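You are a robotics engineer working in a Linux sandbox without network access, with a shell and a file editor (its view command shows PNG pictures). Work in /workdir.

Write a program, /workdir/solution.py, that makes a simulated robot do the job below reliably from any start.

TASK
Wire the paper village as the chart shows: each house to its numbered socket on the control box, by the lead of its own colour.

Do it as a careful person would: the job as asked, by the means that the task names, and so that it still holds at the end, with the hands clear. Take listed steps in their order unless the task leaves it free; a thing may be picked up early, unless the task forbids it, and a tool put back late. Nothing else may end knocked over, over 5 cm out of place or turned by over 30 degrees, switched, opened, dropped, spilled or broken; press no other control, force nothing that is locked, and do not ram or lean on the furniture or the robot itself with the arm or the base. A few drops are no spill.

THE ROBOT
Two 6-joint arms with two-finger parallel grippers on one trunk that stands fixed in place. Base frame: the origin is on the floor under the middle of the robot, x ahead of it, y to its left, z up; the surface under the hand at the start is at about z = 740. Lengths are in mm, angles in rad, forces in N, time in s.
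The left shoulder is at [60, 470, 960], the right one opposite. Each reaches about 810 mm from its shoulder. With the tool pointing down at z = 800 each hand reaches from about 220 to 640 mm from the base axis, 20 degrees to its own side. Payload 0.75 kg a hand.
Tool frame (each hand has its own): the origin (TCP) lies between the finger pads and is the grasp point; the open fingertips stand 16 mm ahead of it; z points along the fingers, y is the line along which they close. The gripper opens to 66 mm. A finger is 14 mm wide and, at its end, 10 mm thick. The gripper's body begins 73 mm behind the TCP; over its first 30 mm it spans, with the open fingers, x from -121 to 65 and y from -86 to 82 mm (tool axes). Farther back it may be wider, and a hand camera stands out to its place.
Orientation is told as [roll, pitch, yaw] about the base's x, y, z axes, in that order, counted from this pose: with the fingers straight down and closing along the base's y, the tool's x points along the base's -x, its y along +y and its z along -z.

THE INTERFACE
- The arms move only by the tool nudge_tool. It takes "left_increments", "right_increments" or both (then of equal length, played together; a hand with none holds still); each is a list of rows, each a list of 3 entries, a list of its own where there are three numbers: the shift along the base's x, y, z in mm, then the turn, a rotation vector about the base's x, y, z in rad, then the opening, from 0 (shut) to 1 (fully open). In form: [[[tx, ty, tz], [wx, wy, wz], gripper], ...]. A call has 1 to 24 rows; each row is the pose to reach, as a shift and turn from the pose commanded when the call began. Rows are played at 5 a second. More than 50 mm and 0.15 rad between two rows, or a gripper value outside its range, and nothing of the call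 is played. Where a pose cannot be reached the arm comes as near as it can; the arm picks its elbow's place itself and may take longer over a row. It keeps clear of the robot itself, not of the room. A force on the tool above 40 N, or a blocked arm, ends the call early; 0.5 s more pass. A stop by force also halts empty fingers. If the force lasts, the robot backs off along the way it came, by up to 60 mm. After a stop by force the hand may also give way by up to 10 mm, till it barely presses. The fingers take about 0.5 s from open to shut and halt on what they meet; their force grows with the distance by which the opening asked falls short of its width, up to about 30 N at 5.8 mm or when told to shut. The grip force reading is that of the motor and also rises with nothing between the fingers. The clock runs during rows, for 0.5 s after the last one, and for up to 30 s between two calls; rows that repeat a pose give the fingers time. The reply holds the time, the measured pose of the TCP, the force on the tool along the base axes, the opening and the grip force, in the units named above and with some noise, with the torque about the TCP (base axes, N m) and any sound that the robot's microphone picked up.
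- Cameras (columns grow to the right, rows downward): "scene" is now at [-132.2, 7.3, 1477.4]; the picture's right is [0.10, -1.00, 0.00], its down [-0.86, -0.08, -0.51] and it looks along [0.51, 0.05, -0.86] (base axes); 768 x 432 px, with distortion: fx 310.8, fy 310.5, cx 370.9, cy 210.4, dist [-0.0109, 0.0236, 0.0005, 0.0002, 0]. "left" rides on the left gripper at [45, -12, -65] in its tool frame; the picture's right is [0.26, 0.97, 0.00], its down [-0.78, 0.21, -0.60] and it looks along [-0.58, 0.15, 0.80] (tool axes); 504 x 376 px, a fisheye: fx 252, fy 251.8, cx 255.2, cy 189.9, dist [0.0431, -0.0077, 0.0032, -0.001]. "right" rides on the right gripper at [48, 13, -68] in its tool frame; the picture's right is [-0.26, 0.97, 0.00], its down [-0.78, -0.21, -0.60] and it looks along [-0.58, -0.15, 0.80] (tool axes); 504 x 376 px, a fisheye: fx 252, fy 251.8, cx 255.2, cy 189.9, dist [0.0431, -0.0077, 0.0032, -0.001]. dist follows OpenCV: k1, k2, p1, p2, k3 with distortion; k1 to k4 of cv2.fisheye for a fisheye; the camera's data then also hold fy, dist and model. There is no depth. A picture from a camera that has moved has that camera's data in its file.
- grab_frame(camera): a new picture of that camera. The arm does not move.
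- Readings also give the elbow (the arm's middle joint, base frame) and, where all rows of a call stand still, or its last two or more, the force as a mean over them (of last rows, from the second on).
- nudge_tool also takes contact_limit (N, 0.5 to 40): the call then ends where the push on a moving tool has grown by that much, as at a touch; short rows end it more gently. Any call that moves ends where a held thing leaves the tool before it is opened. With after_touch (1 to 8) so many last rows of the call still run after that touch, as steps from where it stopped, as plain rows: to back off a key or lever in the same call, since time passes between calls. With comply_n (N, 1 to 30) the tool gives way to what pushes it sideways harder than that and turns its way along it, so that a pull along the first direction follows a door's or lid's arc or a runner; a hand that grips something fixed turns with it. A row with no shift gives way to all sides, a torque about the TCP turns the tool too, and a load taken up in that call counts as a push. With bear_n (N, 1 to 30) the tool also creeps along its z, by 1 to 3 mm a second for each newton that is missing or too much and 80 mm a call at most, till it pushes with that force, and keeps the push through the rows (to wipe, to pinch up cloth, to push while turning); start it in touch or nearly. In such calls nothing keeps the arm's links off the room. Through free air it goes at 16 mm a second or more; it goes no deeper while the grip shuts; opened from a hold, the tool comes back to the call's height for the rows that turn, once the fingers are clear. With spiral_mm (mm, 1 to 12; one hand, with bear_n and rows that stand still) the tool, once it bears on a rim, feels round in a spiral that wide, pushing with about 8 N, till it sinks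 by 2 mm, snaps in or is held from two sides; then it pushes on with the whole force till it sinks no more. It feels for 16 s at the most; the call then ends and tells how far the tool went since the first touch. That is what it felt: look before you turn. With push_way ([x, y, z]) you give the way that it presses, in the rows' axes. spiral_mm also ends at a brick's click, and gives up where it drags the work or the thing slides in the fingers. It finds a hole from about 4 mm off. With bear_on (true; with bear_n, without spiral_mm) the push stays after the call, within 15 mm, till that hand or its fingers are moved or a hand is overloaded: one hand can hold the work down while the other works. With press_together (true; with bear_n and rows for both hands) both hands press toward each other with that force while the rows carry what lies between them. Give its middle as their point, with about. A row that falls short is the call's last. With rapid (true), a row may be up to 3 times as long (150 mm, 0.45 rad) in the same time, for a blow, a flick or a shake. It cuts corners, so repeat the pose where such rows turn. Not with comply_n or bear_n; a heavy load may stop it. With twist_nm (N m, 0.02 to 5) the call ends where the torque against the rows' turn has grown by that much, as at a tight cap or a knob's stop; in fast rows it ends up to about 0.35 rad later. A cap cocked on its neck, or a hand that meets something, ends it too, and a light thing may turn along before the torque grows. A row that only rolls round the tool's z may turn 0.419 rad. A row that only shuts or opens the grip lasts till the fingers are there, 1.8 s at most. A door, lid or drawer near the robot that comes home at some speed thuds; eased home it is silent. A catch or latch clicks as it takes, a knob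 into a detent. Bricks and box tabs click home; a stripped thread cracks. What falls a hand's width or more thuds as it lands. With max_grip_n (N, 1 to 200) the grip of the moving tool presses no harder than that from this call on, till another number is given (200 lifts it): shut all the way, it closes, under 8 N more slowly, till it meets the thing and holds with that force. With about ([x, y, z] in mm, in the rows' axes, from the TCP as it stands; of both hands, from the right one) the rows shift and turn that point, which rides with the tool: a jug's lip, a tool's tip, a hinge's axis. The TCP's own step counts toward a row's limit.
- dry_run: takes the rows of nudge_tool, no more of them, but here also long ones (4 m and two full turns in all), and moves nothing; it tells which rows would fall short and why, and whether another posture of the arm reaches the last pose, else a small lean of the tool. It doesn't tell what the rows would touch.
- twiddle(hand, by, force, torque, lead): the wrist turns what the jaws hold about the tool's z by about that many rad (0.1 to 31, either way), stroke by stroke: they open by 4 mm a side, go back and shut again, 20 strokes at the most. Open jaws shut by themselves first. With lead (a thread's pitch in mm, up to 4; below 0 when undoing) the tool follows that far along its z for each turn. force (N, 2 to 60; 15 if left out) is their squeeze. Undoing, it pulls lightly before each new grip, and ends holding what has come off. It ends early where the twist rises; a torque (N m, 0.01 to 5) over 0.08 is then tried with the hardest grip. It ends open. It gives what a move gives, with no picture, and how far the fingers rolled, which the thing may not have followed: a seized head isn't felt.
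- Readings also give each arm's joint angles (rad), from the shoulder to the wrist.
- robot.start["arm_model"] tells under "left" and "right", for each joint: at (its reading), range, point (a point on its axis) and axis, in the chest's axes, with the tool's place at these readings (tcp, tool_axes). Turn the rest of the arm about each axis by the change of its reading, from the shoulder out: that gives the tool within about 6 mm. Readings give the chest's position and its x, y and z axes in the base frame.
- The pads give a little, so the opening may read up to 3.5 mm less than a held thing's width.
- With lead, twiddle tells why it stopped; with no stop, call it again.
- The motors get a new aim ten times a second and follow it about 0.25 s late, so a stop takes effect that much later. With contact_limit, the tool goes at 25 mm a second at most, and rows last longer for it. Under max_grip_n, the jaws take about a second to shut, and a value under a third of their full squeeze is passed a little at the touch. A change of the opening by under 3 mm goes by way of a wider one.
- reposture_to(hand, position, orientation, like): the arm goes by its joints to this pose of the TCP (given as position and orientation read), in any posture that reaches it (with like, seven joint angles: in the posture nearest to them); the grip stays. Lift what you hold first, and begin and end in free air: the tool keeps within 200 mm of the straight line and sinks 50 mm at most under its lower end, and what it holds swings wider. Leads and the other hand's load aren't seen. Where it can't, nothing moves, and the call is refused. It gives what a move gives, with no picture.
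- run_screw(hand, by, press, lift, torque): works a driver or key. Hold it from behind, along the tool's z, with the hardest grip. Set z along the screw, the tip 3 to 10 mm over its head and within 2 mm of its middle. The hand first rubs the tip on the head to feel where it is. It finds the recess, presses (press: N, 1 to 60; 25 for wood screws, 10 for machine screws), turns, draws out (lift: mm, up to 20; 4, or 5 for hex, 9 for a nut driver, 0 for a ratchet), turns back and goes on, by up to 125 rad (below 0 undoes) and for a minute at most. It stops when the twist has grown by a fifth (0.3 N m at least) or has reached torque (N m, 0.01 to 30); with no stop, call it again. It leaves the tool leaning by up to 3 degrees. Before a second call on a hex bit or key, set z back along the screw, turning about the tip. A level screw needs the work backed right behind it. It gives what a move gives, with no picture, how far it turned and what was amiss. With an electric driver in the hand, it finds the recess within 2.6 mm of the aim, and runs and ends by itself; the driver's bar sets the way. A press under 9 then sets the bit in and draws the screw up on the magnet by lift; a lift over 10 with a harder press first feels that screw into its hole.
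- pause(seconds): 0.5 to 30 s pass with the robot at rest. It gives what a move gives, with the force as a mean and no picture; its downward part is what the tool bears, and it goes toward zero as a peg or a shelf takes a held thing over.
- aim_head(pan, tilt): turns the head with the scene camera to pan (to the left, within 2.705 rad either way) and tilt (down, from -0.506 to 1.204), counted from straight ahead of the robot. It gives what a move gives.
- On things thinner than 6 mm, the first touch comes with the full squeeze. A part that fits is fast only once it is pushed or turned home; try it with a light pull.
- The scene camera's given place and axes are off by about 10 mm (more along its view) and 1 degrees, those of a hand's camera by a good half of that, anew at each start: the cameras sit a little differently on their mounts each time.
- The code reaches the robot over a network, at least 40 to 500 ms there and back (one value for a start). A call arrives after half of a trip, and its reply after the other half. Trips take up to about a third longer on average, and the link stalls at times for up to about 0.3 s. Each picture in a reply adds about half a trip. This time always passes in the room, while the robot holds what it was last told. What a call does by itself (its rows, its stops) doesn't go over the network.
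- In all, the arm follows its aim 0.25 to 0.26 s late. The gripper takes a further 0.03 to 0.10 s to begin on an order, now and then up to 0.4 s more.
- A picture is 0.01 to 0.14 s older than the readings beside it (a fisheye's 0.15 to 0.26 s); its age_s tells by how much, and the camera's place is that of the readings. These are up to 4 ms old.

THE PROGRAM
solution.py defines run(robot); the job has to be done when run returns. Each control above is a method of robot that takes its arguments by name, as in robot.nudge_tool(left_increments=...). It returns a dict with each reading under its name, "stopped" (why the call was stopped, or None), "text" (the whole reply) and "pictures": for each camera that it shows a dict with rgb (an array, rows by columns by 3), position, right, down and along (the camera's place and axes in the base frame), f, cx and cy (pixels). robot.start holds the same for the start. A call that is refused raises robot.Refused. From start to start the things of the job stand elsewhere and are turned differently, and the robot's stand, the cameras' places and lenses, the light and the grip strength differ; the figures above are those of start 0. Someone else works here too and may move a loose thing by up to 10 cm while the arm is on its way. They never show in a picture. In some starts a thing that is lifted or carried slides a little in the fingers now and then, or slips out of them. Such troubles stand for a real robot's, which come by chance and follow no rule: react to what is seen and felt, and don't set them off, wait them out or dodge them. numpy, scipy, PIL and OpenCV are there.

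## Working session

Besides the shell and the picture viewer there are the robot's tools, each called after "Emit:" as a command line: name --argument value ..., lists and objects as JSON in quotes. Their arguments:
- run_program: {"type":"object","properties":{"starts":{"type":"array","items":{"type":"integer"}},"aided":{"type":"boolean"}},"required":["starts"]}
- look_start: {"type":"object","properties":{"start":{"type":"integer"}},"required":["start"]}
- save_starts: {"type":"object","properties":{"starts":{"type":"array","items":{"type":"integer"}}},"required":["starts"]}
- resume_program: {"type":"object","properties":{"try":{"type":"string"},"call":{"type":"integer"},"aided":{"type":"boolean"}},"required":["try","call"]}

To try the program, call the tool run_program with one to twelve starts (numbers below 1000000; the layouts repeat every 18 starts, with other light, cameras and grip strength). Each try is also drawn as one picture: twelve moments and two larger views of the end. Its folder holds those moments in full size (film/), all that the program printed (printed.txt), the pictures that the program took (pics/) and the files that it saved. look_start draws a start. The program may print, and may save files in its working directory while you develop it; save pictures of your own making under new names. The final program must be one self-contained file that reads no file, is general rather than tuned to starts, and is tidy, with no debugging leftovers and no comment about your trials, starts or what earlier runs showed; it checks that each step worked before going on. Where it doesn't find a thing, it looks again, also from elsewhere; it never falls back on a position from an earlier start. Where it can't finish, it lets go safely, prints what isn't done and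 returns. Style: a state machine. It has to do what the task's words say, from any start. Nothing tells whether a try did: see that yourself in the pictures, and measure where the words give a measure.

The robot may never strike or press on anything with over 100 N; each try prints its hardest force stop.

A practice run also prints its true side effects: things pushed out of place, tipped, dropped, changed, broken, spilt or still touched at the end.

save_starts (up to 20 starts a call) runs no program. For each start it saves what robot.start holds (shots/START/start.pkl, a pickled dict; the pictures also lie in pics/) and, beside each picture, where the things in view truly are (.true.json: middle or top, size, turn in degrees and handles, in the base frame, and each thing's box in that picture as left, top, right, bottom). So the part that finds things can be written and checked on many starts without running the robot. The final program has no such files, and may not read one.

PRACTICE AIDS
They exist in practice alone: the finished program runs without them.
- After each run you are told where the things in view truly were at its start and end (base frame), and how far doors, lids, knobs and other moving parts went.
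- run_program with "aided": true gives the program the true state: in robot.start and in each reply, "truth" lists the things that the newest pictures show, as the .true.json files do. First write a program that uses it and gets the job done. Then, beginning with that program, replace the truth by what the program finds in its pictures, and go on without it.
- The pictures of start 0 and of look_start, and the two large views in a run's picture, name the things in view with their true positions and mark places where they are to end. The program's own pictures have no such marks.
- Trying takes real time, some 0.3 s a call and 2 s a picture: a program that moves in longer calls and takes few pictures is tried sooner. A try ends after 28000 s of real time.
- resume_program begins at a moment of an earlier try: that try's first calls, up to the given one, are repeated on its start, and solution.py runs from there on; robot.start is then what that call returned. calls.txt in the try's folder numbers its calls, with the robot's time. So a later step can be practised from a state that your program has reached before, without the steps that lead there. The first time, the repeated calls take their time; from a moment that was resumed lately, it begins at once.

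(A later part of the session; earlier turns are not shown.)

```bash
cd /workdir; python3 -c "
import cv2, numpy as np, pickle
def g(s,c): return pickle.load(open(f'shots/{s}/start.pkl','rb'))['pictures'][c]['rgb'][:,:,::-1]
a=cv2.resize(g(16,'scene')[100:400,150:500],None,fx=3,fy=3,interpolation=cv2.INTER_CUBIC)
cv2.imwrite('dev/v/a.png',a)
b=np.hstack([g(0,'left'),g(0,'right')])
cv2.imwrite('dev/v/b.png',cv2.resize(b,None,fx=1.5,fy=1.5,interpolation=cv2.INTER_CUBIC))
"
```

```text
(no output)
```

View /workdir/dev/v/a.png

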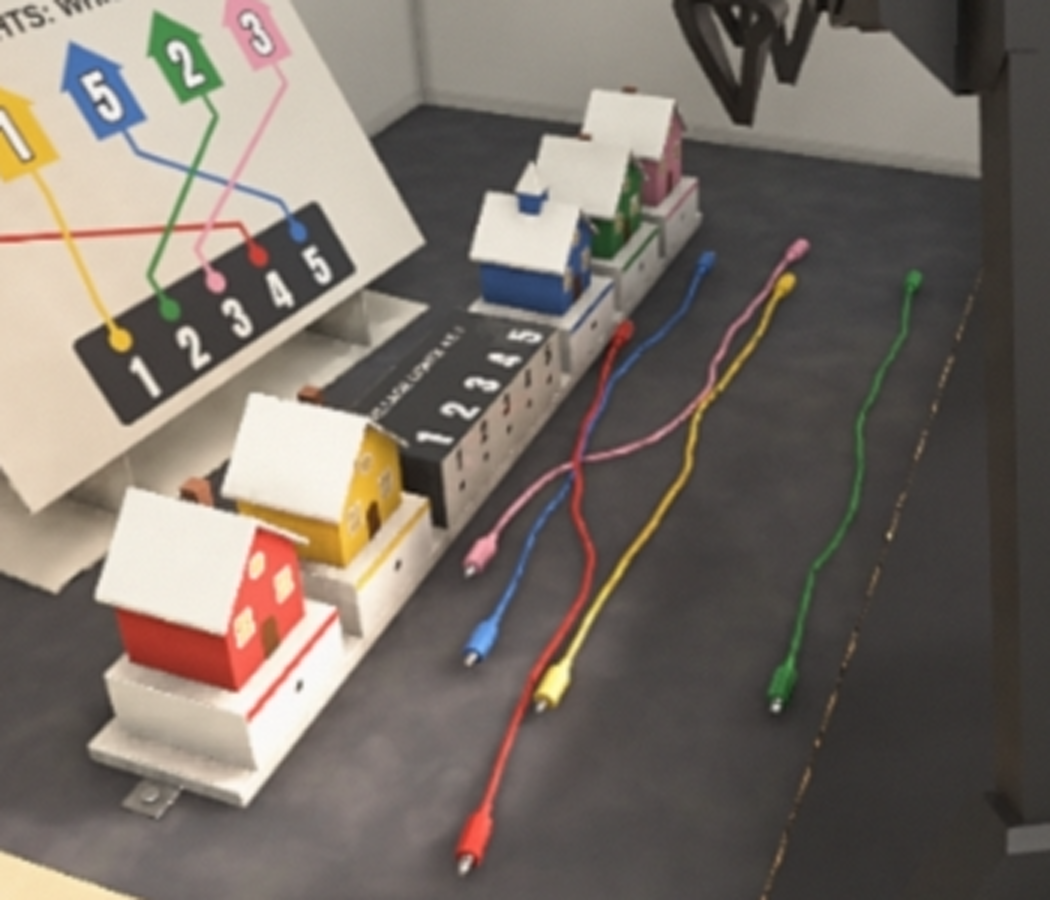

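View /workdir/dev/v/b.png

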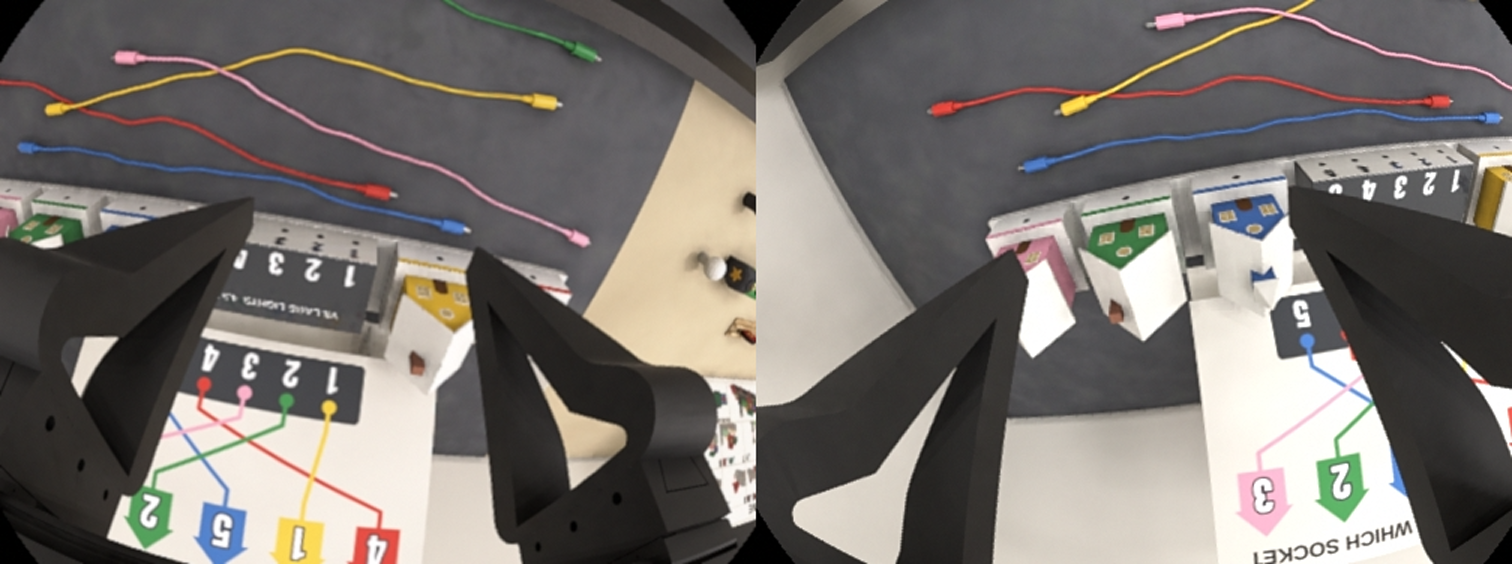

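```bash
cd /workdir; cat > solution.py <<'EOF'
import numpy as np, pickle, time, os, sys
from scipy.spatial.transform import Rotation as Rot
R0=np.diag([-1.,1.,-1.])
def rpy(o): return Rot.from_euler('xyz',o).as_matrix()@R0
class B:
    def __init__(s,robot): s.r=robot; s.last=robot.start; s.log=[robot.start]; s.g={'left':1.,'right':1.}
    def pose(s,h): return np.array(s.last[h+'_position']), rpy(s.last[h+'_orientation'])
    def call(s,name,**k):
        t=time.time(); o=getattr(s.r,name)(**k); 
        if 'left_position' in o: s.last=o
        s.log.append(o)
        print(name,'real',round(time.time()-t,2),'t',o.get('time'),'pics',list(o.get('pictures',{})),'stop',o.get('stopped'))
        return o
    def move(s,h,p,R,g=None,**k):
        if g is not None: s.g[h]=g
        p0,Ra=s.pose(h); d=np.array(p)-p0; w=Rot.from_matrix(R@Ra.T).as_rotvec()
        n=int(max(1,np.ceil(np.linalg.norm(d)/30),np.ceil(np.linalg.norm(w)/0.12)))
        rows=[[list(d*(i+1)/n),list(w*(i+1)/n),s.g[h]] for i in range(n)]
        o=s.call('nudge_tool',**{h+'_increments':rows},**k)
        p1,R1=s.pose(h); print('   ',h,'err',np.round(p1-p,1),np.round(np.degrees(Rot.from_matrix(R1@R.T).as_rotvec()),1),'F',o[h+'_wrist_force'],'q',o[h+'_joint angles'])
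        return o
def run(robot):
    print(os.getcwd(), os.listdir('.'), os.path.exists('/workdir/dev'), [a for a in dir(robot) if not a.startswith('_')])
    b=B(robot)
    R=rpy([0,-0.52,0])
    o=b.move('left',[330,200,900],R); print(o['text'])
    b.move('right',[330,-300,900],R)
    b.move('left',[400,220,830],R)
    b.move('right',[400,-330,830],R)
    o=b.call('grab_frame',camera='left'); print(o)
    b.move('left',[420,120,800],R)
    b.move('right',[420,-230,800],R)
    b.move('left',[420,20,800],R)
    b.move('left',[420,120,800],R)
    b.move('right',[420,-130,800],R)
    o=b.call('dry_run',left_increments=[[[0,-100,0],[0,0,0],1],[[0,-200,0],[0,0,0],1],[[0,-300,0],[0,0,0],1]]); print(o)
    o=b.call('pause',seconds=0.5); print(o['text'])
    pickle.dump(b.log,open('log.pkl','wb'))
EOF
```

```text
(no output)
```

Emit:
run_program --starts '[0]' --aided true

```text
start 0: the program ran to its end; ended at 17 s after 12 calls; force stops 0; side effects: none; picture: runs/003_start0/film.png
truly, at the start (base frame, mm): green lead middle [228.0, -10.0, 743.0]; green plug middle [230.0, 253.0, 746.0], turned 0.0 degrees; green plug middle [226.0, -273.0, 746.0], turned 0.0 degrees; red lead middle [382.0, -164.0, 743.0]; red plug middle [422.0, 94.0, 746.0], turned -1.0 degrees; red plug middle [331.0, -421.0, 746.0], turned -11.0 degrees; pink lead middle [370.0, 73.0, 743.0]; pink plug middle [421.0, 330.0, 747.0], turned -9.0 degrees; pink plug middle [316.0, -182.0, 746.0], turned -2.0 degrees; yellow lead middle [323.0, -30.0, 743.0]; yellow plug middle [292.0, 229.0, 746.0], turned 10.0 degrees; yellow plug middle [372.0, -288.0, 746.0], turned 6.0 degrees; blue lead middle [432.0, -84.0, 743.0]; blue plug middle [443.0, 179.0, 746.0],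 turned -1.0 degrees; blue plug middle [421.0, -346.0, 746.0], turned -2.0 degrees; wiring chart middle [683.0, -10.0, 903.0], turned -91.0 degrees
truly, at the end (base frame, mm): green lead middle [228.0, -10.0, 743.0]; green plug middle [230.0, 253.0, 746.0], turned 0.0 degrees; green plug middle [226.0, -273.0, 746.0], turned 0.0 degrees; red lead middle [382.0, -164.0, 743.0]; red plug middle [422.0, 94.0, 746.0], turned -1.0 degrees; red plug middle [331.0, -421.0, 746.0], turned -11.0 degrees; pink lead middle [370.0, 73.0, 743.0]; pink plug middle [421.0, 330.0, 747.0], turned -9.0 degrees; pink plug middle [316.0, -182.0, 746.0], turned -2.0 degrees; yellow lead middle [323.0, -30.0, 743.0]; yellow plug middle [292.0, 229.0, 746.0], turned 10.0 degrees; yellow plug middle [372.0, -288.0, 746.0], turned 6.0 degrees; blue lead middle [432.0, -84.0, 743.0]; blue plug middle [443.0, 179.0, 746.0], turned -1.0 degrees; blue plug middle [421.0, -346.0, 746.0], turned -2.0 degrees; wiring chart middle [683.0, -10.0, 903.0], turned -91.0 degrees
, 746.0], 'size': [13.0, 13.0, 44.0], 'yaw': -11.0, 'tilt': 90, 'foot_top_z': [738.0, 755.0]}, {'name': 'pink lead', 'centre': [370.0, 73.0, 743.0], 'corners': [[418.0, 311.0, 746.0], [418.0, 311.0, 746.0], [317.0, -163.0, 746.0], [317.0, -163.0, 746.0]], 'top_z': 747.0}, {'name': 'pink plug', 'centre': [421.0, 330.0, 747.0], 'size': [13.0, 13.0, 44.0], 'yaw': -9.0, 'tilt': 90, 'foot_top_z': [738.0, 755.0]}, {'name': 'pink plug', 'centre': [316.0, -182.0, 746.0], 'size': [13.0, 13.0, 44.0], 'yaw': -2.0, 'tilt': 90, 'foot_top_z': [738.0, 755.0]}, {'name': 'yellow lead', 'centre': [323.0, -30.0, 743.0], 'corners': [[370.0, -268.0, 746.0], [295.0, 209.0, 746.0], [295.0, 209.0, 746.0], [370.0, -268.0, 746.0]], 'top_z': 747.0}, {'name':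 'yellow plug', 'centre': [292.0, 229.0, 746.0], 'size': [13.0, 13.0, 44.0], 'yaw': 10.0, 'tilt': 90, 'foot_top_z': [738.0, 755.0]}, {'name': 'yellow plug', 'centre': [372.0, -288.0, 746.0], 'size': [13.0, 13.0, 44.0], 'yaw': 6.0, 'tilt': 90, 'foot_top_z': [738.0, 755.0]}, {'name': 'blue lead', 'centre': [432.0, -84.0, 743.0], 'corners': [[442.0, 159.0, 746.0], [442.0, 159.0, 746.0], [422.0, -327.0, 746.0], [422.0, -327.0, 746.0]], 'top_z': 747.0}, {'name': 'blue plug', 'centre': [443.0, 179.0, 746.0], 'size': [13.0, 13.0, 44.0], 'yaw': -1.0, 'tilt': 90, 'foot_top_z': [738.0, 755.0]}, {'name': 'blue plug', 'centre': [421.0, -346.0, 746.0], 'size': [13.0, 13.0, 44.0], 'yaw': -2.0, 'tilt': 90, 'foot_top_z': [738.0, 755.0]}, {'name': 'wiring chart', 'centre': [683.0, -10.0, 903.0], 'size': [420.0, 183.0, 325.0], 'yaw': -91.0, 'tilt': 0, 'foot_top_z': [740.0, 1065.0]}], 'pictures': {}}
pause real 0.77 t 17.1 pics [] stop None
time: 17.1
left_position: [415.8, 115.7, 792.6]
left_orientation: [0.021, -0.511, -0.023]
left_wrist_force: [3.6, -5.1, -3.1]
left_mean force: [3.44, -5.19, -3.15]
left_torque: [0.05, 0.03, 0.05]
left_gripper_width: 66.0
left_gripper_force: 0.0
left_joint angles: [0.944, 0.611, 0.0, 1.712, -0.731, 0.644, 1.482]
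left_elbow: [191.5, 292.2, 1172.4]
right_position: [422.1, -130.4, 796.7]
right_orientation: [-0.005, -0.522, 0.0]
right_wrist_force: [-2.6, -3.2, 1.3]
right_mean force: [-2.51, -3.49, 0.95]
right_torque: [0.03, -0.06, 0.03]
right_gripper_width: 65.5
right_gripper_force: 0.0
right_joint angles: [0.915, 0.581, 0.0, 1.758, -0.764, 0.613, 1.51]
right_elbow: [190.9, -300.8, 1175.9]
chest position: [0.1, 0.0, 960.0]
chest axes: [[1.0, 0.0, 0.0], [0.0, 1.0, 0.0], [0.0, 0.0, 1.0]]
head pan, tilt: [0.096, 1.035]
```

```bash
cd /workdir; ls -R runs/003_start0 | head -60; cut -c1-330 runs/003_start0/printed.txt | head -70; cat runs/003_start0/calls.txt | cut -c1-200
```

```text
runs/003_start0:
calls.txt
film
film.png
log.pkl
pics
printed.txt
solution.py

runs/003_start0/film:
00_0s.png
01_0s.png
02_6s.png
03_6s.png
04_6s.png
05_6s.png
06_12s.png
07_12s.png
08_12s.png
09_12s.png
10_17s.png
11_17s.png

runs/003_start0/pics:
000_left.json
000_left.png
000_right.json
000_right.png
000_scene.json
000_scene.png
006_left.json
006_left.png
/workdir/runs/003_start0 ['.link', 'solution.py', 'printed.txt', 'pics'] True ['Refused', 'start']
nudge_tool real 1.29 t 1.9 pics [] stop None
    left err [0.7 4.1 3. ] [ 0.   0.6 -0.2] F [3.6, -4.7, -1.1] q [0.993, 0.058, 0.0, 2.152, -0.644, 0.745, 1.429]
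time: 1.9
left_position: [330.7, 204.1, 903.0]
left_orientation: [0.0, -0.51, -0.003]
left_wrist_force: [3.6, -4.7, -1.1]
left_torque: [0.02, 0.01, -0.01]
left_gripper_width: 66.0
left_gripper_force: 0.0
left_joint angles: [0.993, 0.058, 0.0, 2.152, -0.644, 0.745, 1.429]
left_elbow: [100.6, 406.9, 1257.2]
right_position: [360.2, -210.5, 1056.3]
right_orientation: [-0.012, 0.016, 0.004]
right_wrist_force: [-2.3, -2.2, -1.9]
right_torque: [0.08, -0.03, 0.02]
right_gripper_width: 65.5
right_gripper_force: 0.1
right_joint angles: [0.712, 0.14, 0.0, 1.407, 0.002, 1.616, 0.709]
right_elbow: [133.3, -404.9, 1247.5]
left joints allow a turn about the tool's z of: [4.363, -1.571]
chest position: [0.1, 0.0, 960.0]
chest axes: [[1.0, 0.0, 0.0], [0.0, 1.0, 0.0], [0.0, 0.0, 1.0]]
head pan, tilt: [0.096, 1.035]
nudge_tool real 1.29 t 4.0 pics [] stop None
    right err [-0.7  0.   2.3] [-0.2  0.3 -0.1] F [3.9, 2.4, -0.3] q [0.784, -0.166, 0.0, 2.421, -0.654, 0.611, 1.276]
nudge_tool real 0.99 t 5.6 pics [] stop None
    left err [-7.6 -1.2  1.7] [-0.2 -0.4 -0.4] F [-2.2, 3.3, 1.4] q [0.822, 0.291, 0.0, 2.131, -0.867, 0.496, 1.545]
nudge_tool real 1.56 t 7.2 pics [] stop None
    right err [-6.5 -0.4  2. ] [ 0.2 -0.3  0.4] F [-3.3, -1.4, 2.7] q [0.534, 0.131, 0.0, 2.396, -1.045, 0.291, 1.494]
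grab_frame real 1.8 t None pics ['left'] stop None
{'stopped': None, 'text': 'taken', 'taken': '', 'truth': [{'name': 'green lead', 'centre': [228.0, -10.0, 743.0], 'corners': [[226.0, -253.0, 746.0], [230.0, 233.0, 746.0], [230.0, 233.0, 746.0], [226.0, -253.0, 746.0]], 'top_z': 747.0}, {'name': 'green plug', 'centre': [230.0, 253.0, 746.0], 'size': [13.0, 13.0, 44.0], 'yaw': 0
        [0, 0, 0],
        [0, 0, 0],
        ...,
        [0, 0, 0],
        [0, 0, 0],
        [0, 0, 0]],

       [[0, 0, 0],
        [0, 0, 0],
        [0, 0, 0],
        ...,
        [0, 0, 0],
        [0, 0, 0],
        [1, 0, 0]],

       [[0, 0, 0],
        [0, 0, 0],
        [1, 1, 0],
        ...,
        [0, 0, 0],
        [0, 0, 0],
        [1, 0, 0]],

       ...,

       [[0, 0, 0],
        [0, 0, 1],
        [0, 0, 0],
        ...,
        [0, 1, 1],
        [0, 1, 1],
        [0, 1, 2]],

       [[0, 1, 0],
        [0, 0, 0],
        [0, 1, 0],
        ...,
        [0, 0, 0],
1 1.9 s nudge_tool
2 4.0 s nudge_tool
3 5.6 s nudge_tool
4 7.2 s nudge_tool
5 7.4 s grab_frame
6 9.1 s nudge_tool
7 10.7 s nudge_tool
8 12.3 s nudge_tool
9 13.9 s nudge_tool
10 15.5 s nudge_tool
11 15.8 s dry_run
12 17.1 s pause
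```

View /workdir/runs/003_start0/film.png

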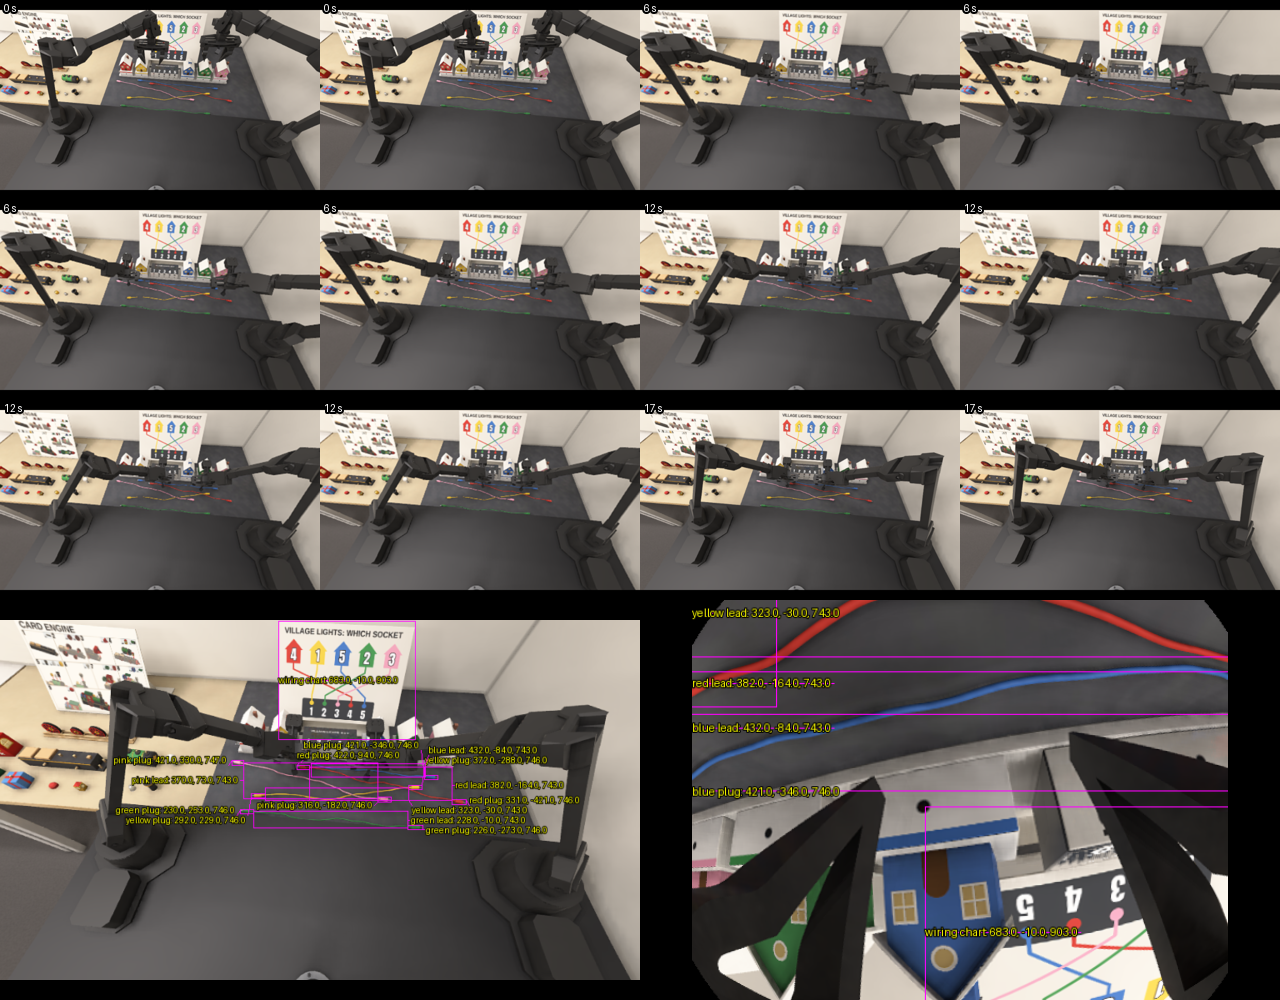

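```bash
cd /workdir; cat > dev/lib.py <<'EOF'
import numpy as np, pickle, time, os, sys, cv2
from scipy.spatial.transform import Rotation as Rot
R0=np.diag([-1.,1.,-1.])
def rpy(o): return Rot.from_euler('xyz',o).as_matrix()@R0
def rv(w): return Rot.from_rotvec(w).as_matrix()
def lv(R): return Rot.from_matrix(R).as_rotvec()
class B:
    def __init__(s,robot): s.r=robot; s.last=robot.start; s.log=[('start',{},robot.start)]; s.g={'left':1.,'right':1.}
    def pose(s,h): return np.array(s.last[h+'_position']), rpy(s.last[h+'_orientation'])
    def call(s,name,**k):
        t=time.time(); o=getattr(s.r,name)(**k); 
        if 'left_position' in o: s.last=o
        s.log.append((name,k,o))
        if o.get('stopped'): print(len(s.log)-1,name,'t',o.get('time'),'stop',o.get('stopped'))
        return o
    def pic(s,c): return s.call('grab_frame',camera=c)
    def move(s,h,p,R,g=None,step=30,quiet=False,**k):
        if g is not None: s.g[h]=g
        p0,Ra=s.pose(h); d=np.array(p)-p0; w=Rot.from_matrix(R@Ra.T).as_rotvec()
        n=int(min(24,max(1,np.ceil(np.linalg.norm(d)/step),np.ceil(np.linalg.norm(w)/0.12))))
        rows=[[list(d*(i+1)/n),list(w*(i+1)/n),s.g[h]] for i in range(n)]
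        o=s.call('nudge_tool',**{h+'_increments':rows},**k)
        p1,R1=s.pose(h)
        if not quiet: print(len(s.log)-1,h,np.round(p1,1),'err',np.round(p1-p,1),np.round(np.degrees(Rot.from_matrix(R1@R.T).as_rotvec()),1),'F',o[h+'_wrist_force'],'q',o[h+'_joint angles'])
        return o
    def save(s): pickle.dump(s.log,open('log.pkl','wb'))
class Cam:
    def __init__(s,p):
        s.p=np.array(p['position'],float); s.R=np.array([p['right'],p['down'],p['along']],float).T
        u,_,v=np.linalg.svd(s.R); s.R=u@v
        s.K=np.array([[p['f'],0,p['cx']],[0,p.get('fy',p['f']),p['cy']],[0,0,1.]]); s.d=np.array(p.get('dist',[0]*5),float); s.fish=p.get('model')=='fisheye'
        s.rgb=p.get('rgb')
    def proj(s,X):
        X=np.asarray(X,float); c=(X-s.p)@s.R
        return s.projc(c)
    def projc(s,c):
        if s.fish:
            r=np.hypot(c[...,0],c[...,1])+1e-12; t=np.arctan2(r,c[...,2]); k=s.d
            td=t*(1+k[0]*t**2+k[1]*t**4+k[2]*t**6+k[3]*t**8); x=c[...,0]*td/r; y=c[...,1]*td/r
        else:
            a=c[...,0]/c[...,2]; b=c[...,1]/c[...,2]; r2=a*a+b*b; k1,k2,p1,p2,k3=s.d
            g=1+k1*r2+k2*r2**2+k3*r2**3; x=a*g+2*p1*a*b+p2*(r2+2*a*a); y=b*g+p1*(r2+2*b*b)+2*p2*a*b
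        return np.stack([x*s.K[0,0]+s.K[0,2],y*s.K[1,1]+s.K[1,2]],-1)
    def rayc(s,uv):
        uv=np.asarray(uv,float); sh=uv.shape[:-1]; q=uv.reshape(-1,1,2)
        if s.fish:
            x=(q[:,0,0]-s.K[0,2])/s.K[0,0]; y=(q[:,0,1]-s.K[1,2])/s.K[1,1]; td=np.hypot(x,y)+1e-12; t=td.copy(); k=s.d
            for _ in range(8): t=td/(1+k[0]*t**2+k[1]*t**4+k[2]*t**6+k[3]*t**8)
            r=np.stack([x/td*np.sin(t),y/td*np.sin(t),np.cos(t)],-1)
        else:
            n=cv2.undistortPoints(q,s.K,s.d)[:,0]; r=np.c_[n,np.ones(len(n))]; r/=np.linalg.norm(r,axis=1)[:,None]
        return r.reshape(sh+(3,))
    def ray(s,uv): return s.rayc(uv)@s.R.T
    def onz(s,uv,z):
        r=s.ray(uv); return s.p+r*((z-s.p[2])/r[...,2])[...,None]
def pics(run):
    L=pickle.load(open(run+'/log.pkl','rb')); out=[]; last=L[0][2]
    for i,(n,k,o) in enumerate(L):
        if 'left_position' in o: last=o
        for c,p in o.get('pictures',{}).items(): out.append((i,c,p,last,o.get('truth')))
    return out
def sheet(ims,cols,path,scale=1):
    ims=[cv2.resize(i,None,fx=scale,fy=scale,interpolation=cv2.INTER_CUBIC) if scale!=1 else i for i in ims]
    h=max(i.shape[0] for i in ims); w=max(i.shape[1] for i in ims); rows=-(-len(ims)//cols)
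    S=np.zeros((rows*h,cols*w,3),np.uint8)
    for k,i in enumerate(ims): S[k//cols*h:k//cols*h+i.shape[0],k%cols*w:k%cols*w+i.shape[1]]=i
    cv2.imwrite(path,S[:,:,::-1])
def label(im,t):
    im=np.ascontiguousarray(im).copy(); cv2.putText(im,str(t),(4,16),0,0.5,(255,255,0),1); return im
EOF
cat > solution.py <<'EOF'
import sys; sys.path.insert(0,'/workdir/dev')
from lib import *
def run(robot):
    b=B(robot)
    R=rpy([0,-0.52,0])
    b.move('left',[330,400,950],R)
    b.move('right',[330,-450,950],R)
    b.pic('scene')
    for h,ys in (('left',[280,200,120,40,-40,-120]),('right',[-400,-320,-240,-160,-80,0])):
        for y in ys:
            b.move(h,[410,y,800],R); b.pic(h)
        for y in ys[::-2]:
            b.move(h,[340,y,830],R); b.pic(h)
        for y in ys[::2]:
            b.move(h,[400,y,880],rpy([0,-0.2,0])); b.pic(h)
        b.move(h,[330,ys[0]*1.2,950],R)
    b.save()
EOF
```

```text
(no output)
```

Emit:
run_program --starts '[0]' --aided true

```text
start 0: the program ran to its end; ended at 63 s after 53 calls; force stops 0; side effects: none; picture: runs/004_start0/film.png
truly, at the start (base frame, mm): green lead middle [228.0, -10.0, 743.0]; green plug middle [230.0, 253.0, 746.0], turned 0.0 degrees; green plug middle [226.0, -273.0, 746.0], turned 0.0 degrees; red lead middle [382.0, -164.0, 743.0]; red plug middle [422.0, 94.0, 746.0], turned -1.0 degrees; red plug middle [331.0, -421.0, 746.0], turned -11.0 degrees; pink lead middle [370.0, 73.0, 743.0]; pink plug middle [421.0, 330.0, 747.0], turned -9.0 degrees; pink plug middle [316.0, -182.0, 746.0], turned -2.0 degrees; yellow lead middle [323.0, -30.0, 743.0]; yellow plug middle [292.0, 229.0, 746.0], turned 10.0 degrees; yellow plug middle [372.0, -288.0, 746.0], turned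 6.0 degrees; blue lead middle [432.0, -84.0, 743.0]; blue plug middle [443.0, 179.0, 746.0], turned -1.0 degrees; blue plug middle [421.0, -346.0, 746.0], turned -2.0 degrees; wiring chart middle [683.0, -10.0, 903.0], turned -91.0 degrees
truly, at the end (base frame, mm): green lead middle [228.0, -10.0, 743.0]; green plug middle [230.0, 253.0, 746.0], turned 0.0 degrees; green plug middle [226.0, -273.0, 746.0], turned 0.0 degrees; red lead middle [382.0, -164.0, 743.0]; red plug middle [422.0, 94.0, 746.0], turned -1.0 degrees; red plug middle [331.0, -421.0, 746.0], turned -11.0 degrees; pink lead middle [370.0, 73.0, 743.0]; pink plug middle [421.0, 330.0, 747.0], turned -9.0 degrees; pink plug middle [316.0, -182.0, 746.0], turned -2.0 degrees; yellow lead middle [323.0, -30.0, 743.0]; yellow plug middle [292.0, 229.0, 746.0], turned 10.0 degrees; yellow plug middle [372.0, -288.0, 746.0], turned 6.0 degrees; blue lead middle [432.0, -84.0, 743.0]; blue plug middle [443.0, 179.0, 746.0], turned -1.0 degrees; blue plug middle [421.0, -346.0, 746.0], turned -2.0 degrees; smoke puff middle [395.0, 555.0, 764.0], turned -90.0 degrees
573]
20 left [336.1 195.8 838.3] err [-3.9 -4.2  8.3] [-0.6  0.1 -0.2] F [2.3, -4.4, -2.3] q [0.993, 0.234, 0.0, 2.19, -0.85, 0.574, 1.684]
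22 left [397.8 280.  877.7] err [-2.2  0.  -2.3] [-0.4  0.2  0.6] F [-2.1, 0.6, -2.3] q [0.564, 0.166, 0.0, 2.018, -0.138, 0.794, 0.661]
24 left [402.7 123.8 881.9] err [2.7 3.8 1.9] [-0.2 -0.1  0.1] F [-3.7, 4.4, 0.1] q [0.852, 0.461, 0.0, 1.539, -0.176, 1.012, 0.937]
26 left [404.3 -40.  878.3] err [ 4.3  0.  -1.7] [ 0.2 -0.3  0.6] F [-3.7, 6.5, 0.6] q [1.035, 1.131, 0.0, 0.307, -0.18, 1.6, 1.03]
28 left [330.  329.4 955.9] err [ 0.  -6.6  5.9] [ 0.   0.3 -0.9] F [2.4, -3.7, 0.6] q [0.681, -0.356, 0.0, 2.382, -0.461, 0.75, 0.946]
29 right [ 405.1 -403.5  801.9] err [-4.9 -3.5  1.9] [ 0.2  0.1 -0.7] F [-2.8, -2.2, 2.3] q [0.265, 0.201, 0.0, 2.466, -1.766, 0.136, 2.012]
31 right [ 412.1 -323.2  799.2] err [ 2.1 -3.2 -0.8] [-0.5 -0.3  0.4] F [-3.0, -2.3, 2.1] q [0.531, 0.283, 0.0, 2.33, -1.323, 0.269, 1.773]
33 right [ 410.5 -239.2  798.6] err [ 0.5  0.8 -1.4] [-0.1 -0.1  0.5] F [-3.8, -3.4, 0.9] q [0.742, 0.382, 0.0, 2.142, -1.026, 0.401, 1.653]
35 right [ 409.8 -161.   799.8] err [-0.2 -1.  -0.2] [-0.2  0.  -0.3] F [-2.6, -3.4, 1.4] q [0.89, 0.501, 0.0, 1.899, -0.824, 0.56, 1.567]
37 right [412.9 -80.6 797.1] err [ 2.9 -0.6 -2.9] [-0.1 -0.2 -0.2] F [-4.0, -5.2, 1.2] q [0.995, 0.665, 0.0, 1.588, -0.696, 0.714, 1.494]
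39 right [ 4.085e+02 -7.000e-01  7.989e+02] err [-1.5 -0.7 -1.1] [-0.   0.1  0.2] F [-3.8, -6.6, 1.9] q [1.082, 0.855, 0.0, 1.197, -0.583, 0.915, 1.398]
41 right [341.1   2.9 818.8] err [  1.1   2.9 -11.2] [-1.1  0.5  0.7] F [3.1, 7.6, -2.9] q [1.203, 0.745, 0.0, 1.337, -0.595, 0.96, 1.506]
43 right [ 339.6 -156.5  841.3] err [-0.4  3.5 11.3] [ 0.1 -0.  -0.1] F [2.7, 4.5, -1.0] q [1.047, 0.314, 0.0, 2.042, -0.775, 0.658, 1.644]
45 right [ 340.8 -318.8  835.6] err [0.8 1.2 5.6] [ 1.1  0.1 -0.8] F [3.5, 2.9, -2.4] q [0.686, 0.028, 0.0, 2.522, -1.086, 0.353, 1.696]
47 right [ 396.  -400.8  880.9] err [-4.  -0.8  0.9] [ 0.3 -0.5  0.3] F [-4.2, -0.6, 0.3] q [0.227, 0.017, 0.0, 2.208, -0.063, 0.714, 0.264]
49 right [ 401.  -243.7  878.8] err [ 1.  -3.7 -1.2] [0.  0.2 0. ] F [-4.9, -3.5, -0.1] q [0.642, 0.23, 0.0, 1.918, -0.157, 0.843, 0.738]
51 right [402.2 -81.4 876.5] err [ 2.2 -1.4 -3.5] [-0.4  0.2  0.1] F [-4.0, -5.4, -0.3] q [0.909, 0.578, 0.0, 1.356, -0.178, 1.1, 0.979]
53 right [ 332.4 -473.6  956.7] err [2.4 6.4 6.7] [ 0.8 -0.1 -0.1] F [5.0, 0.4, 0.1] q [-0.031, -0.539, 0.0, 2.515, 0.044, 0.644, -0.056]
```

```bash
cd /workdir; python3 -c "
import sys; sys.path.insert(0,'dev')
from lib import *
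P=pics('runs/004_start0')
for h in ('left','right'):
    sheet([label(p['rgb'][::-1,::-1],i) for i,c,p,l,t in P if c==h and i>0][:9],3,f'dev/v/{h}.png')
"
```

```text
(no output)
```

View /workdir/dev/v/left.png

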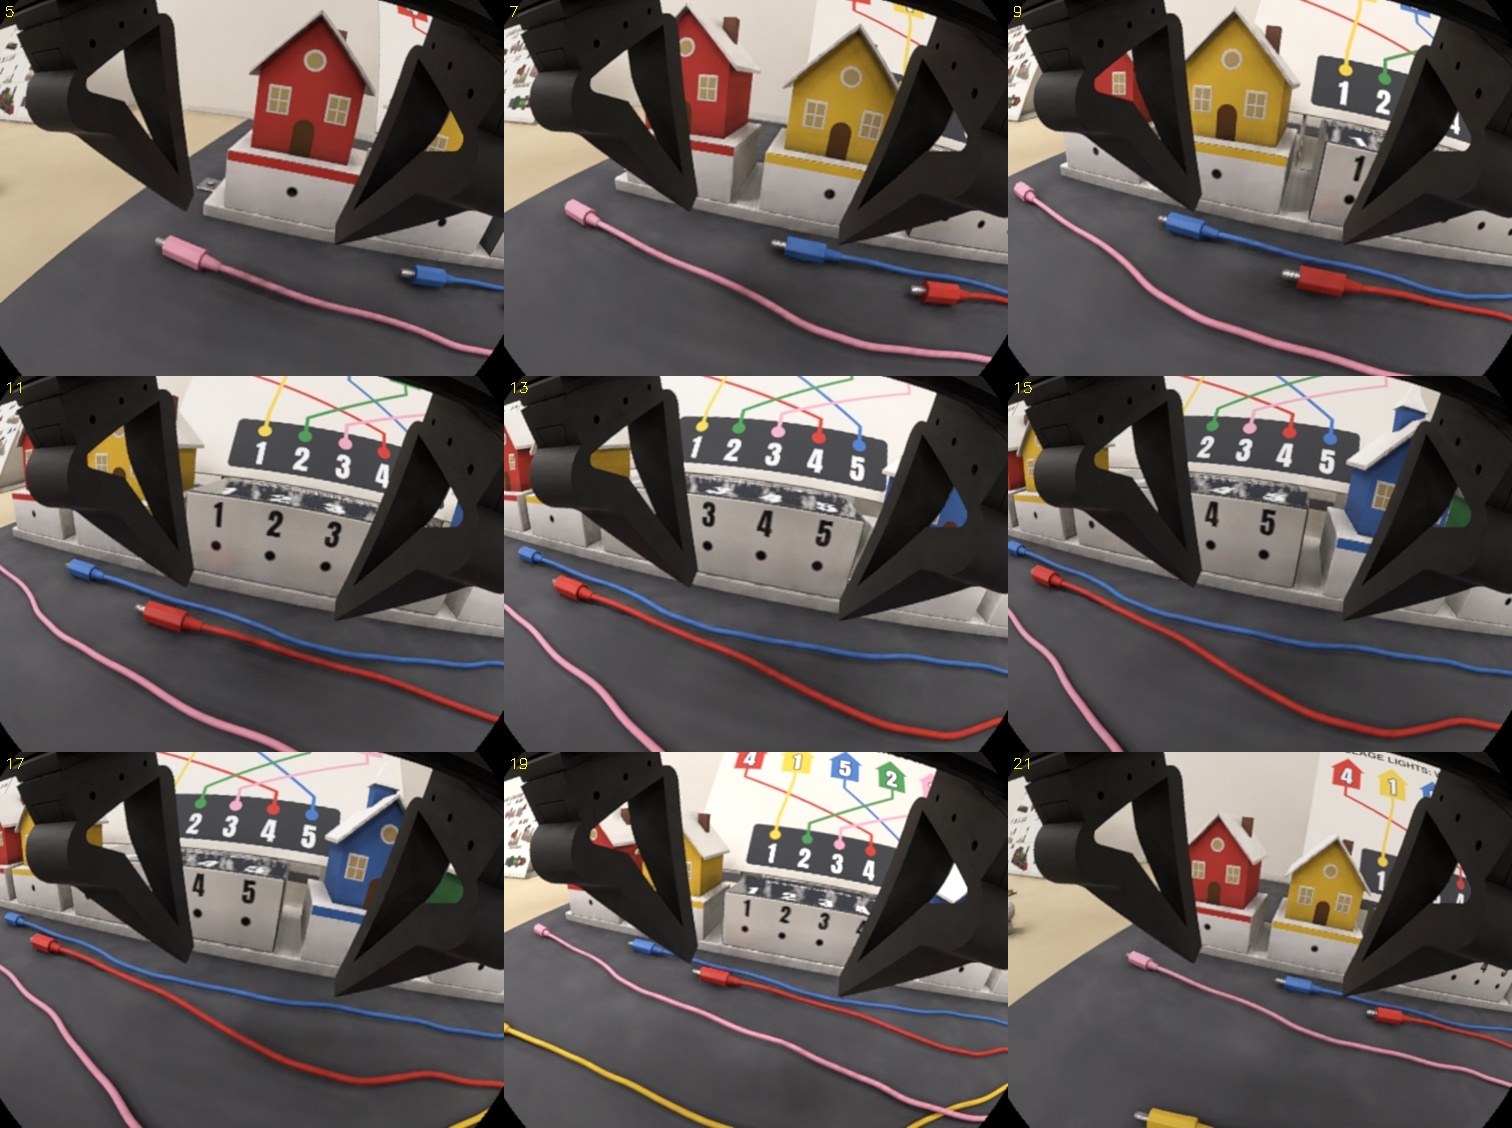

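View /workdir/dev/v/right.png

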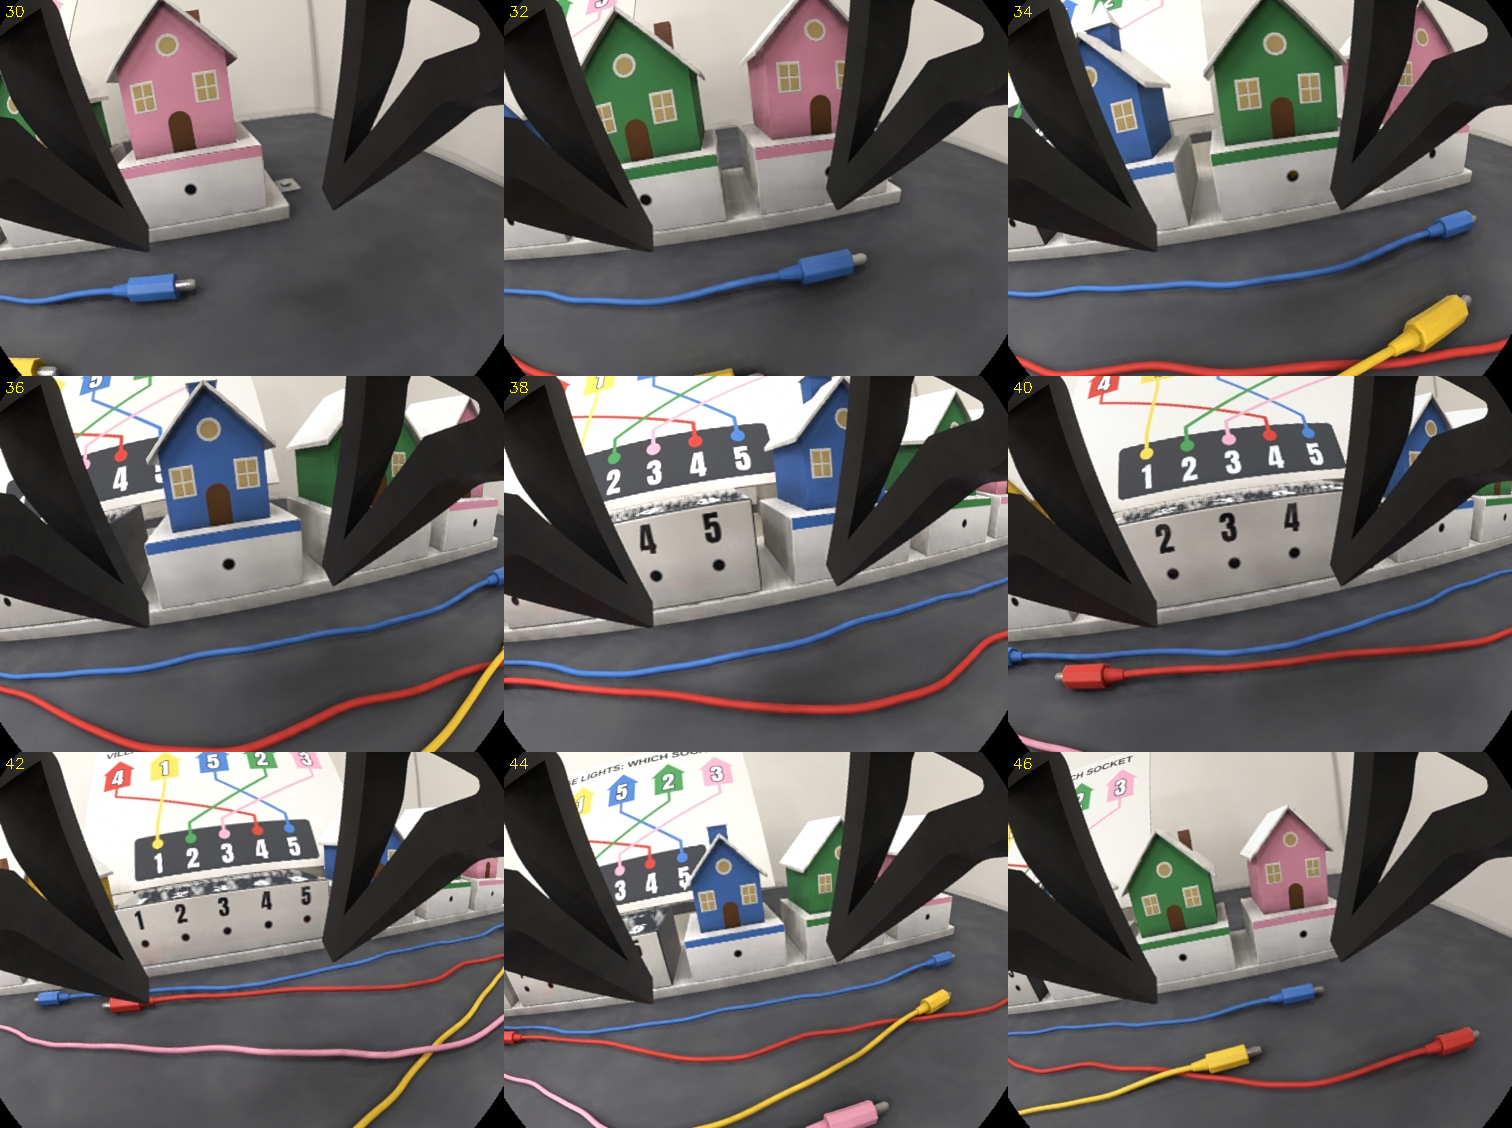

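```bash
cd /workdir; cat > dev/holes0.py <<'EOF'
import sys; sys.path.insert(0,'dev')
from lib import *
from scipy import ndimage as ni
def holes(rgb):
    g=rgb.astype(np.float32).min(2); mx=rgb.astype(np.float32).mean(2)
    bg=cv2.morphologyEx(mx,cv2.MORPH_CLOSE,cv2.getStructuringElement(cv2.MORPH_ELLIPSE,(21,21)))
    m=(mx<0.55*bg)&(bg>90)
    n,l,st,ce=cv2.connectedComponentsWithStats(m.astype(np.uint8))
    out=[]
    for i in range(1,n):
        x,y,w,h,a=st[i]
        if a<8 or a>250 or max(w,h)>1.9*min(w,h) or a<0.62*w*h: continue
        out.append((ce[i][0],ce[i][1],a))
    return out
if __name__=='__main__':
    P=pics('runs/004_start0')
    for i,c,p,l,t in P:
        if c=='scene' or i==0: continue
        C=Cam(p); o=[]
        for u,v,a in holes(p['rgb']):
            r=C.ray([u,v]); X=C.p+r*(490-C.p[0])/r[0]
            if 740<X[2]<790: o.append('(%.0f,%.0f a%d y%.0f z%.0f)'%(u,v,a,X[1],X[2]))
        print(i,c,' '.join(o))
EOF
python3 dev/holes0.py
```

```text
5 left (61,152 a44 y159 z767) (211,184 a76 y271 z766)
7 left (99,143 a19 y96 z751) (26,151 a37 y35 z769) (178,181 a75 y161 z767)
9 left (1,143 a16 y-72 z769) (30,150 a38 y-37 z769) (162,176 a73 y73 z767) (295,202 a67 y163 z766) (416,224 a25 y278 z764)
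11 left (178,185 a74 y2 z767) (234,196 a76 y39 z767) (287,206 a67 y76 z766)
13 left (190,186 a76 y-69 z768) (246,196 a74 y-32 z767) (300,206 a66 y6 z766) (456,233 a17 y178 z763)
15 left (248,197 a74 y-67 z767) (301,206 a65 y-29 z766) (186,210 a92 y-104 z784) (420,227 a27 y88 z764) (476,236 a12 y186 z761)
17 left (22,160 a25 y-264 z772) (258,206 a64 y-65 z767) (306,214 a55 y-28 z766) (502,256 a14 y270 z777)
19 left (46,158 a20 y-157 z774) (188,185 a34 y3 z770) (225,192 a31 y39 z769) (263,198 a29 y76 z769) (417,225 a9 y281 z765)
21 left (34,146 a14 y-35 z772) (58,150 a18 y1 z771) (197,179 a32 y161 z769) (304,200 a24 y273 z767)
23 left (4,111 a8 y6 z757) (25,114 a9 y41 z756) (119,132 a22 y165 z755) (235,156 a26 y278 z754)
25 left (85,120 a18 y-30 z760) (116,126 a20 y6 z759) (190,139 a22 y78 z758) (287,160 a22 y170 z756)
27 left (30,116 a10 y-255 z766) (117,129 a20 y-152 z762) (211,145 a27 y-64 z758) (252,153 a26 y-26 z756) (292,162 a23 y12 z754) (250,170 a96 y-27 z778) (361,178 a16 y91 z750)
30 right (313,186 a95 y-379 z770)
32 right (439,137 a11 y-194 z752) (497,153 a22 y-145 z774) (362,176 a92 y-264 z770)
34 right (499,152 a37 y-58 z775) (219,199 a94 y-279 z765) (79,222 a38 y-422 z759)
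36 right (496,150 a42 y16 z773) (275,187 a105 y-162 z765) (28,229 a19 y-453 z752) (35,256 a19 y-427 z787)
38 right (492,151 a42 y90 z773) (351,175 a100 y-29 z768) (289,186 a105 y-72 z766) (43,228 a25 y-328 z755)
40 right (497,150 a41 y181 z772) (338,178 a92 y43 z766) (277,188 a98 y0 z764) (217,199 a91 y-43 z763) (70,224 a33 y-201 z757) (42,247 a46 y-250 z776)
42 right (358,184 a41 y76 z764) (318,190 a45 y36 z762) (276,197 a42 y-4 z761) (235,203 a42 y-46 z760) (196,209 a34 y-88 z759) (237,227 a120 y-46 z785) (52,229 a11 y-333 z751)
44 right (480,138 a18 y82 z770) (457,142 a20 y46 z768) (269,174 a41 y-166 z759) (80,211 a16 y-433 z747)
46 right (493,139 a16 y-63 z774) (329,170 a43 y-269 z765) (208,193 a37 y-395 z759)
48 right (429,123 a26 y-235 z755) (308,138 a35 y-363 z742)
50 right (492,114 a16 y5 z759) (466,116 a20 y-34 z756) (381,124 a33 y-134 z747)
52 right (453,118 a22 y109 z753) (419,121 a28 y67 z749) (336,132 a35 y-18 z743) (343,151 a121 y-20 z772)
```

```bash
cd /workdir; python3 -c "
import sys; sys.path.insert(0,'dev')
from lib import *
ims=[]
for s in range(18):
    d=pickle.load(open(f'shots/{s}/start.pkl','rb'))
    h='left' if s%2 else 'right'
    ims.append(label(d['pictures'][h]['rgb'][::-1,::-1],f'{s} {h}'))
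sheet(ims[1:17],4,'dev/v/a.png',0.8)
"
```

```text
(no output)
```

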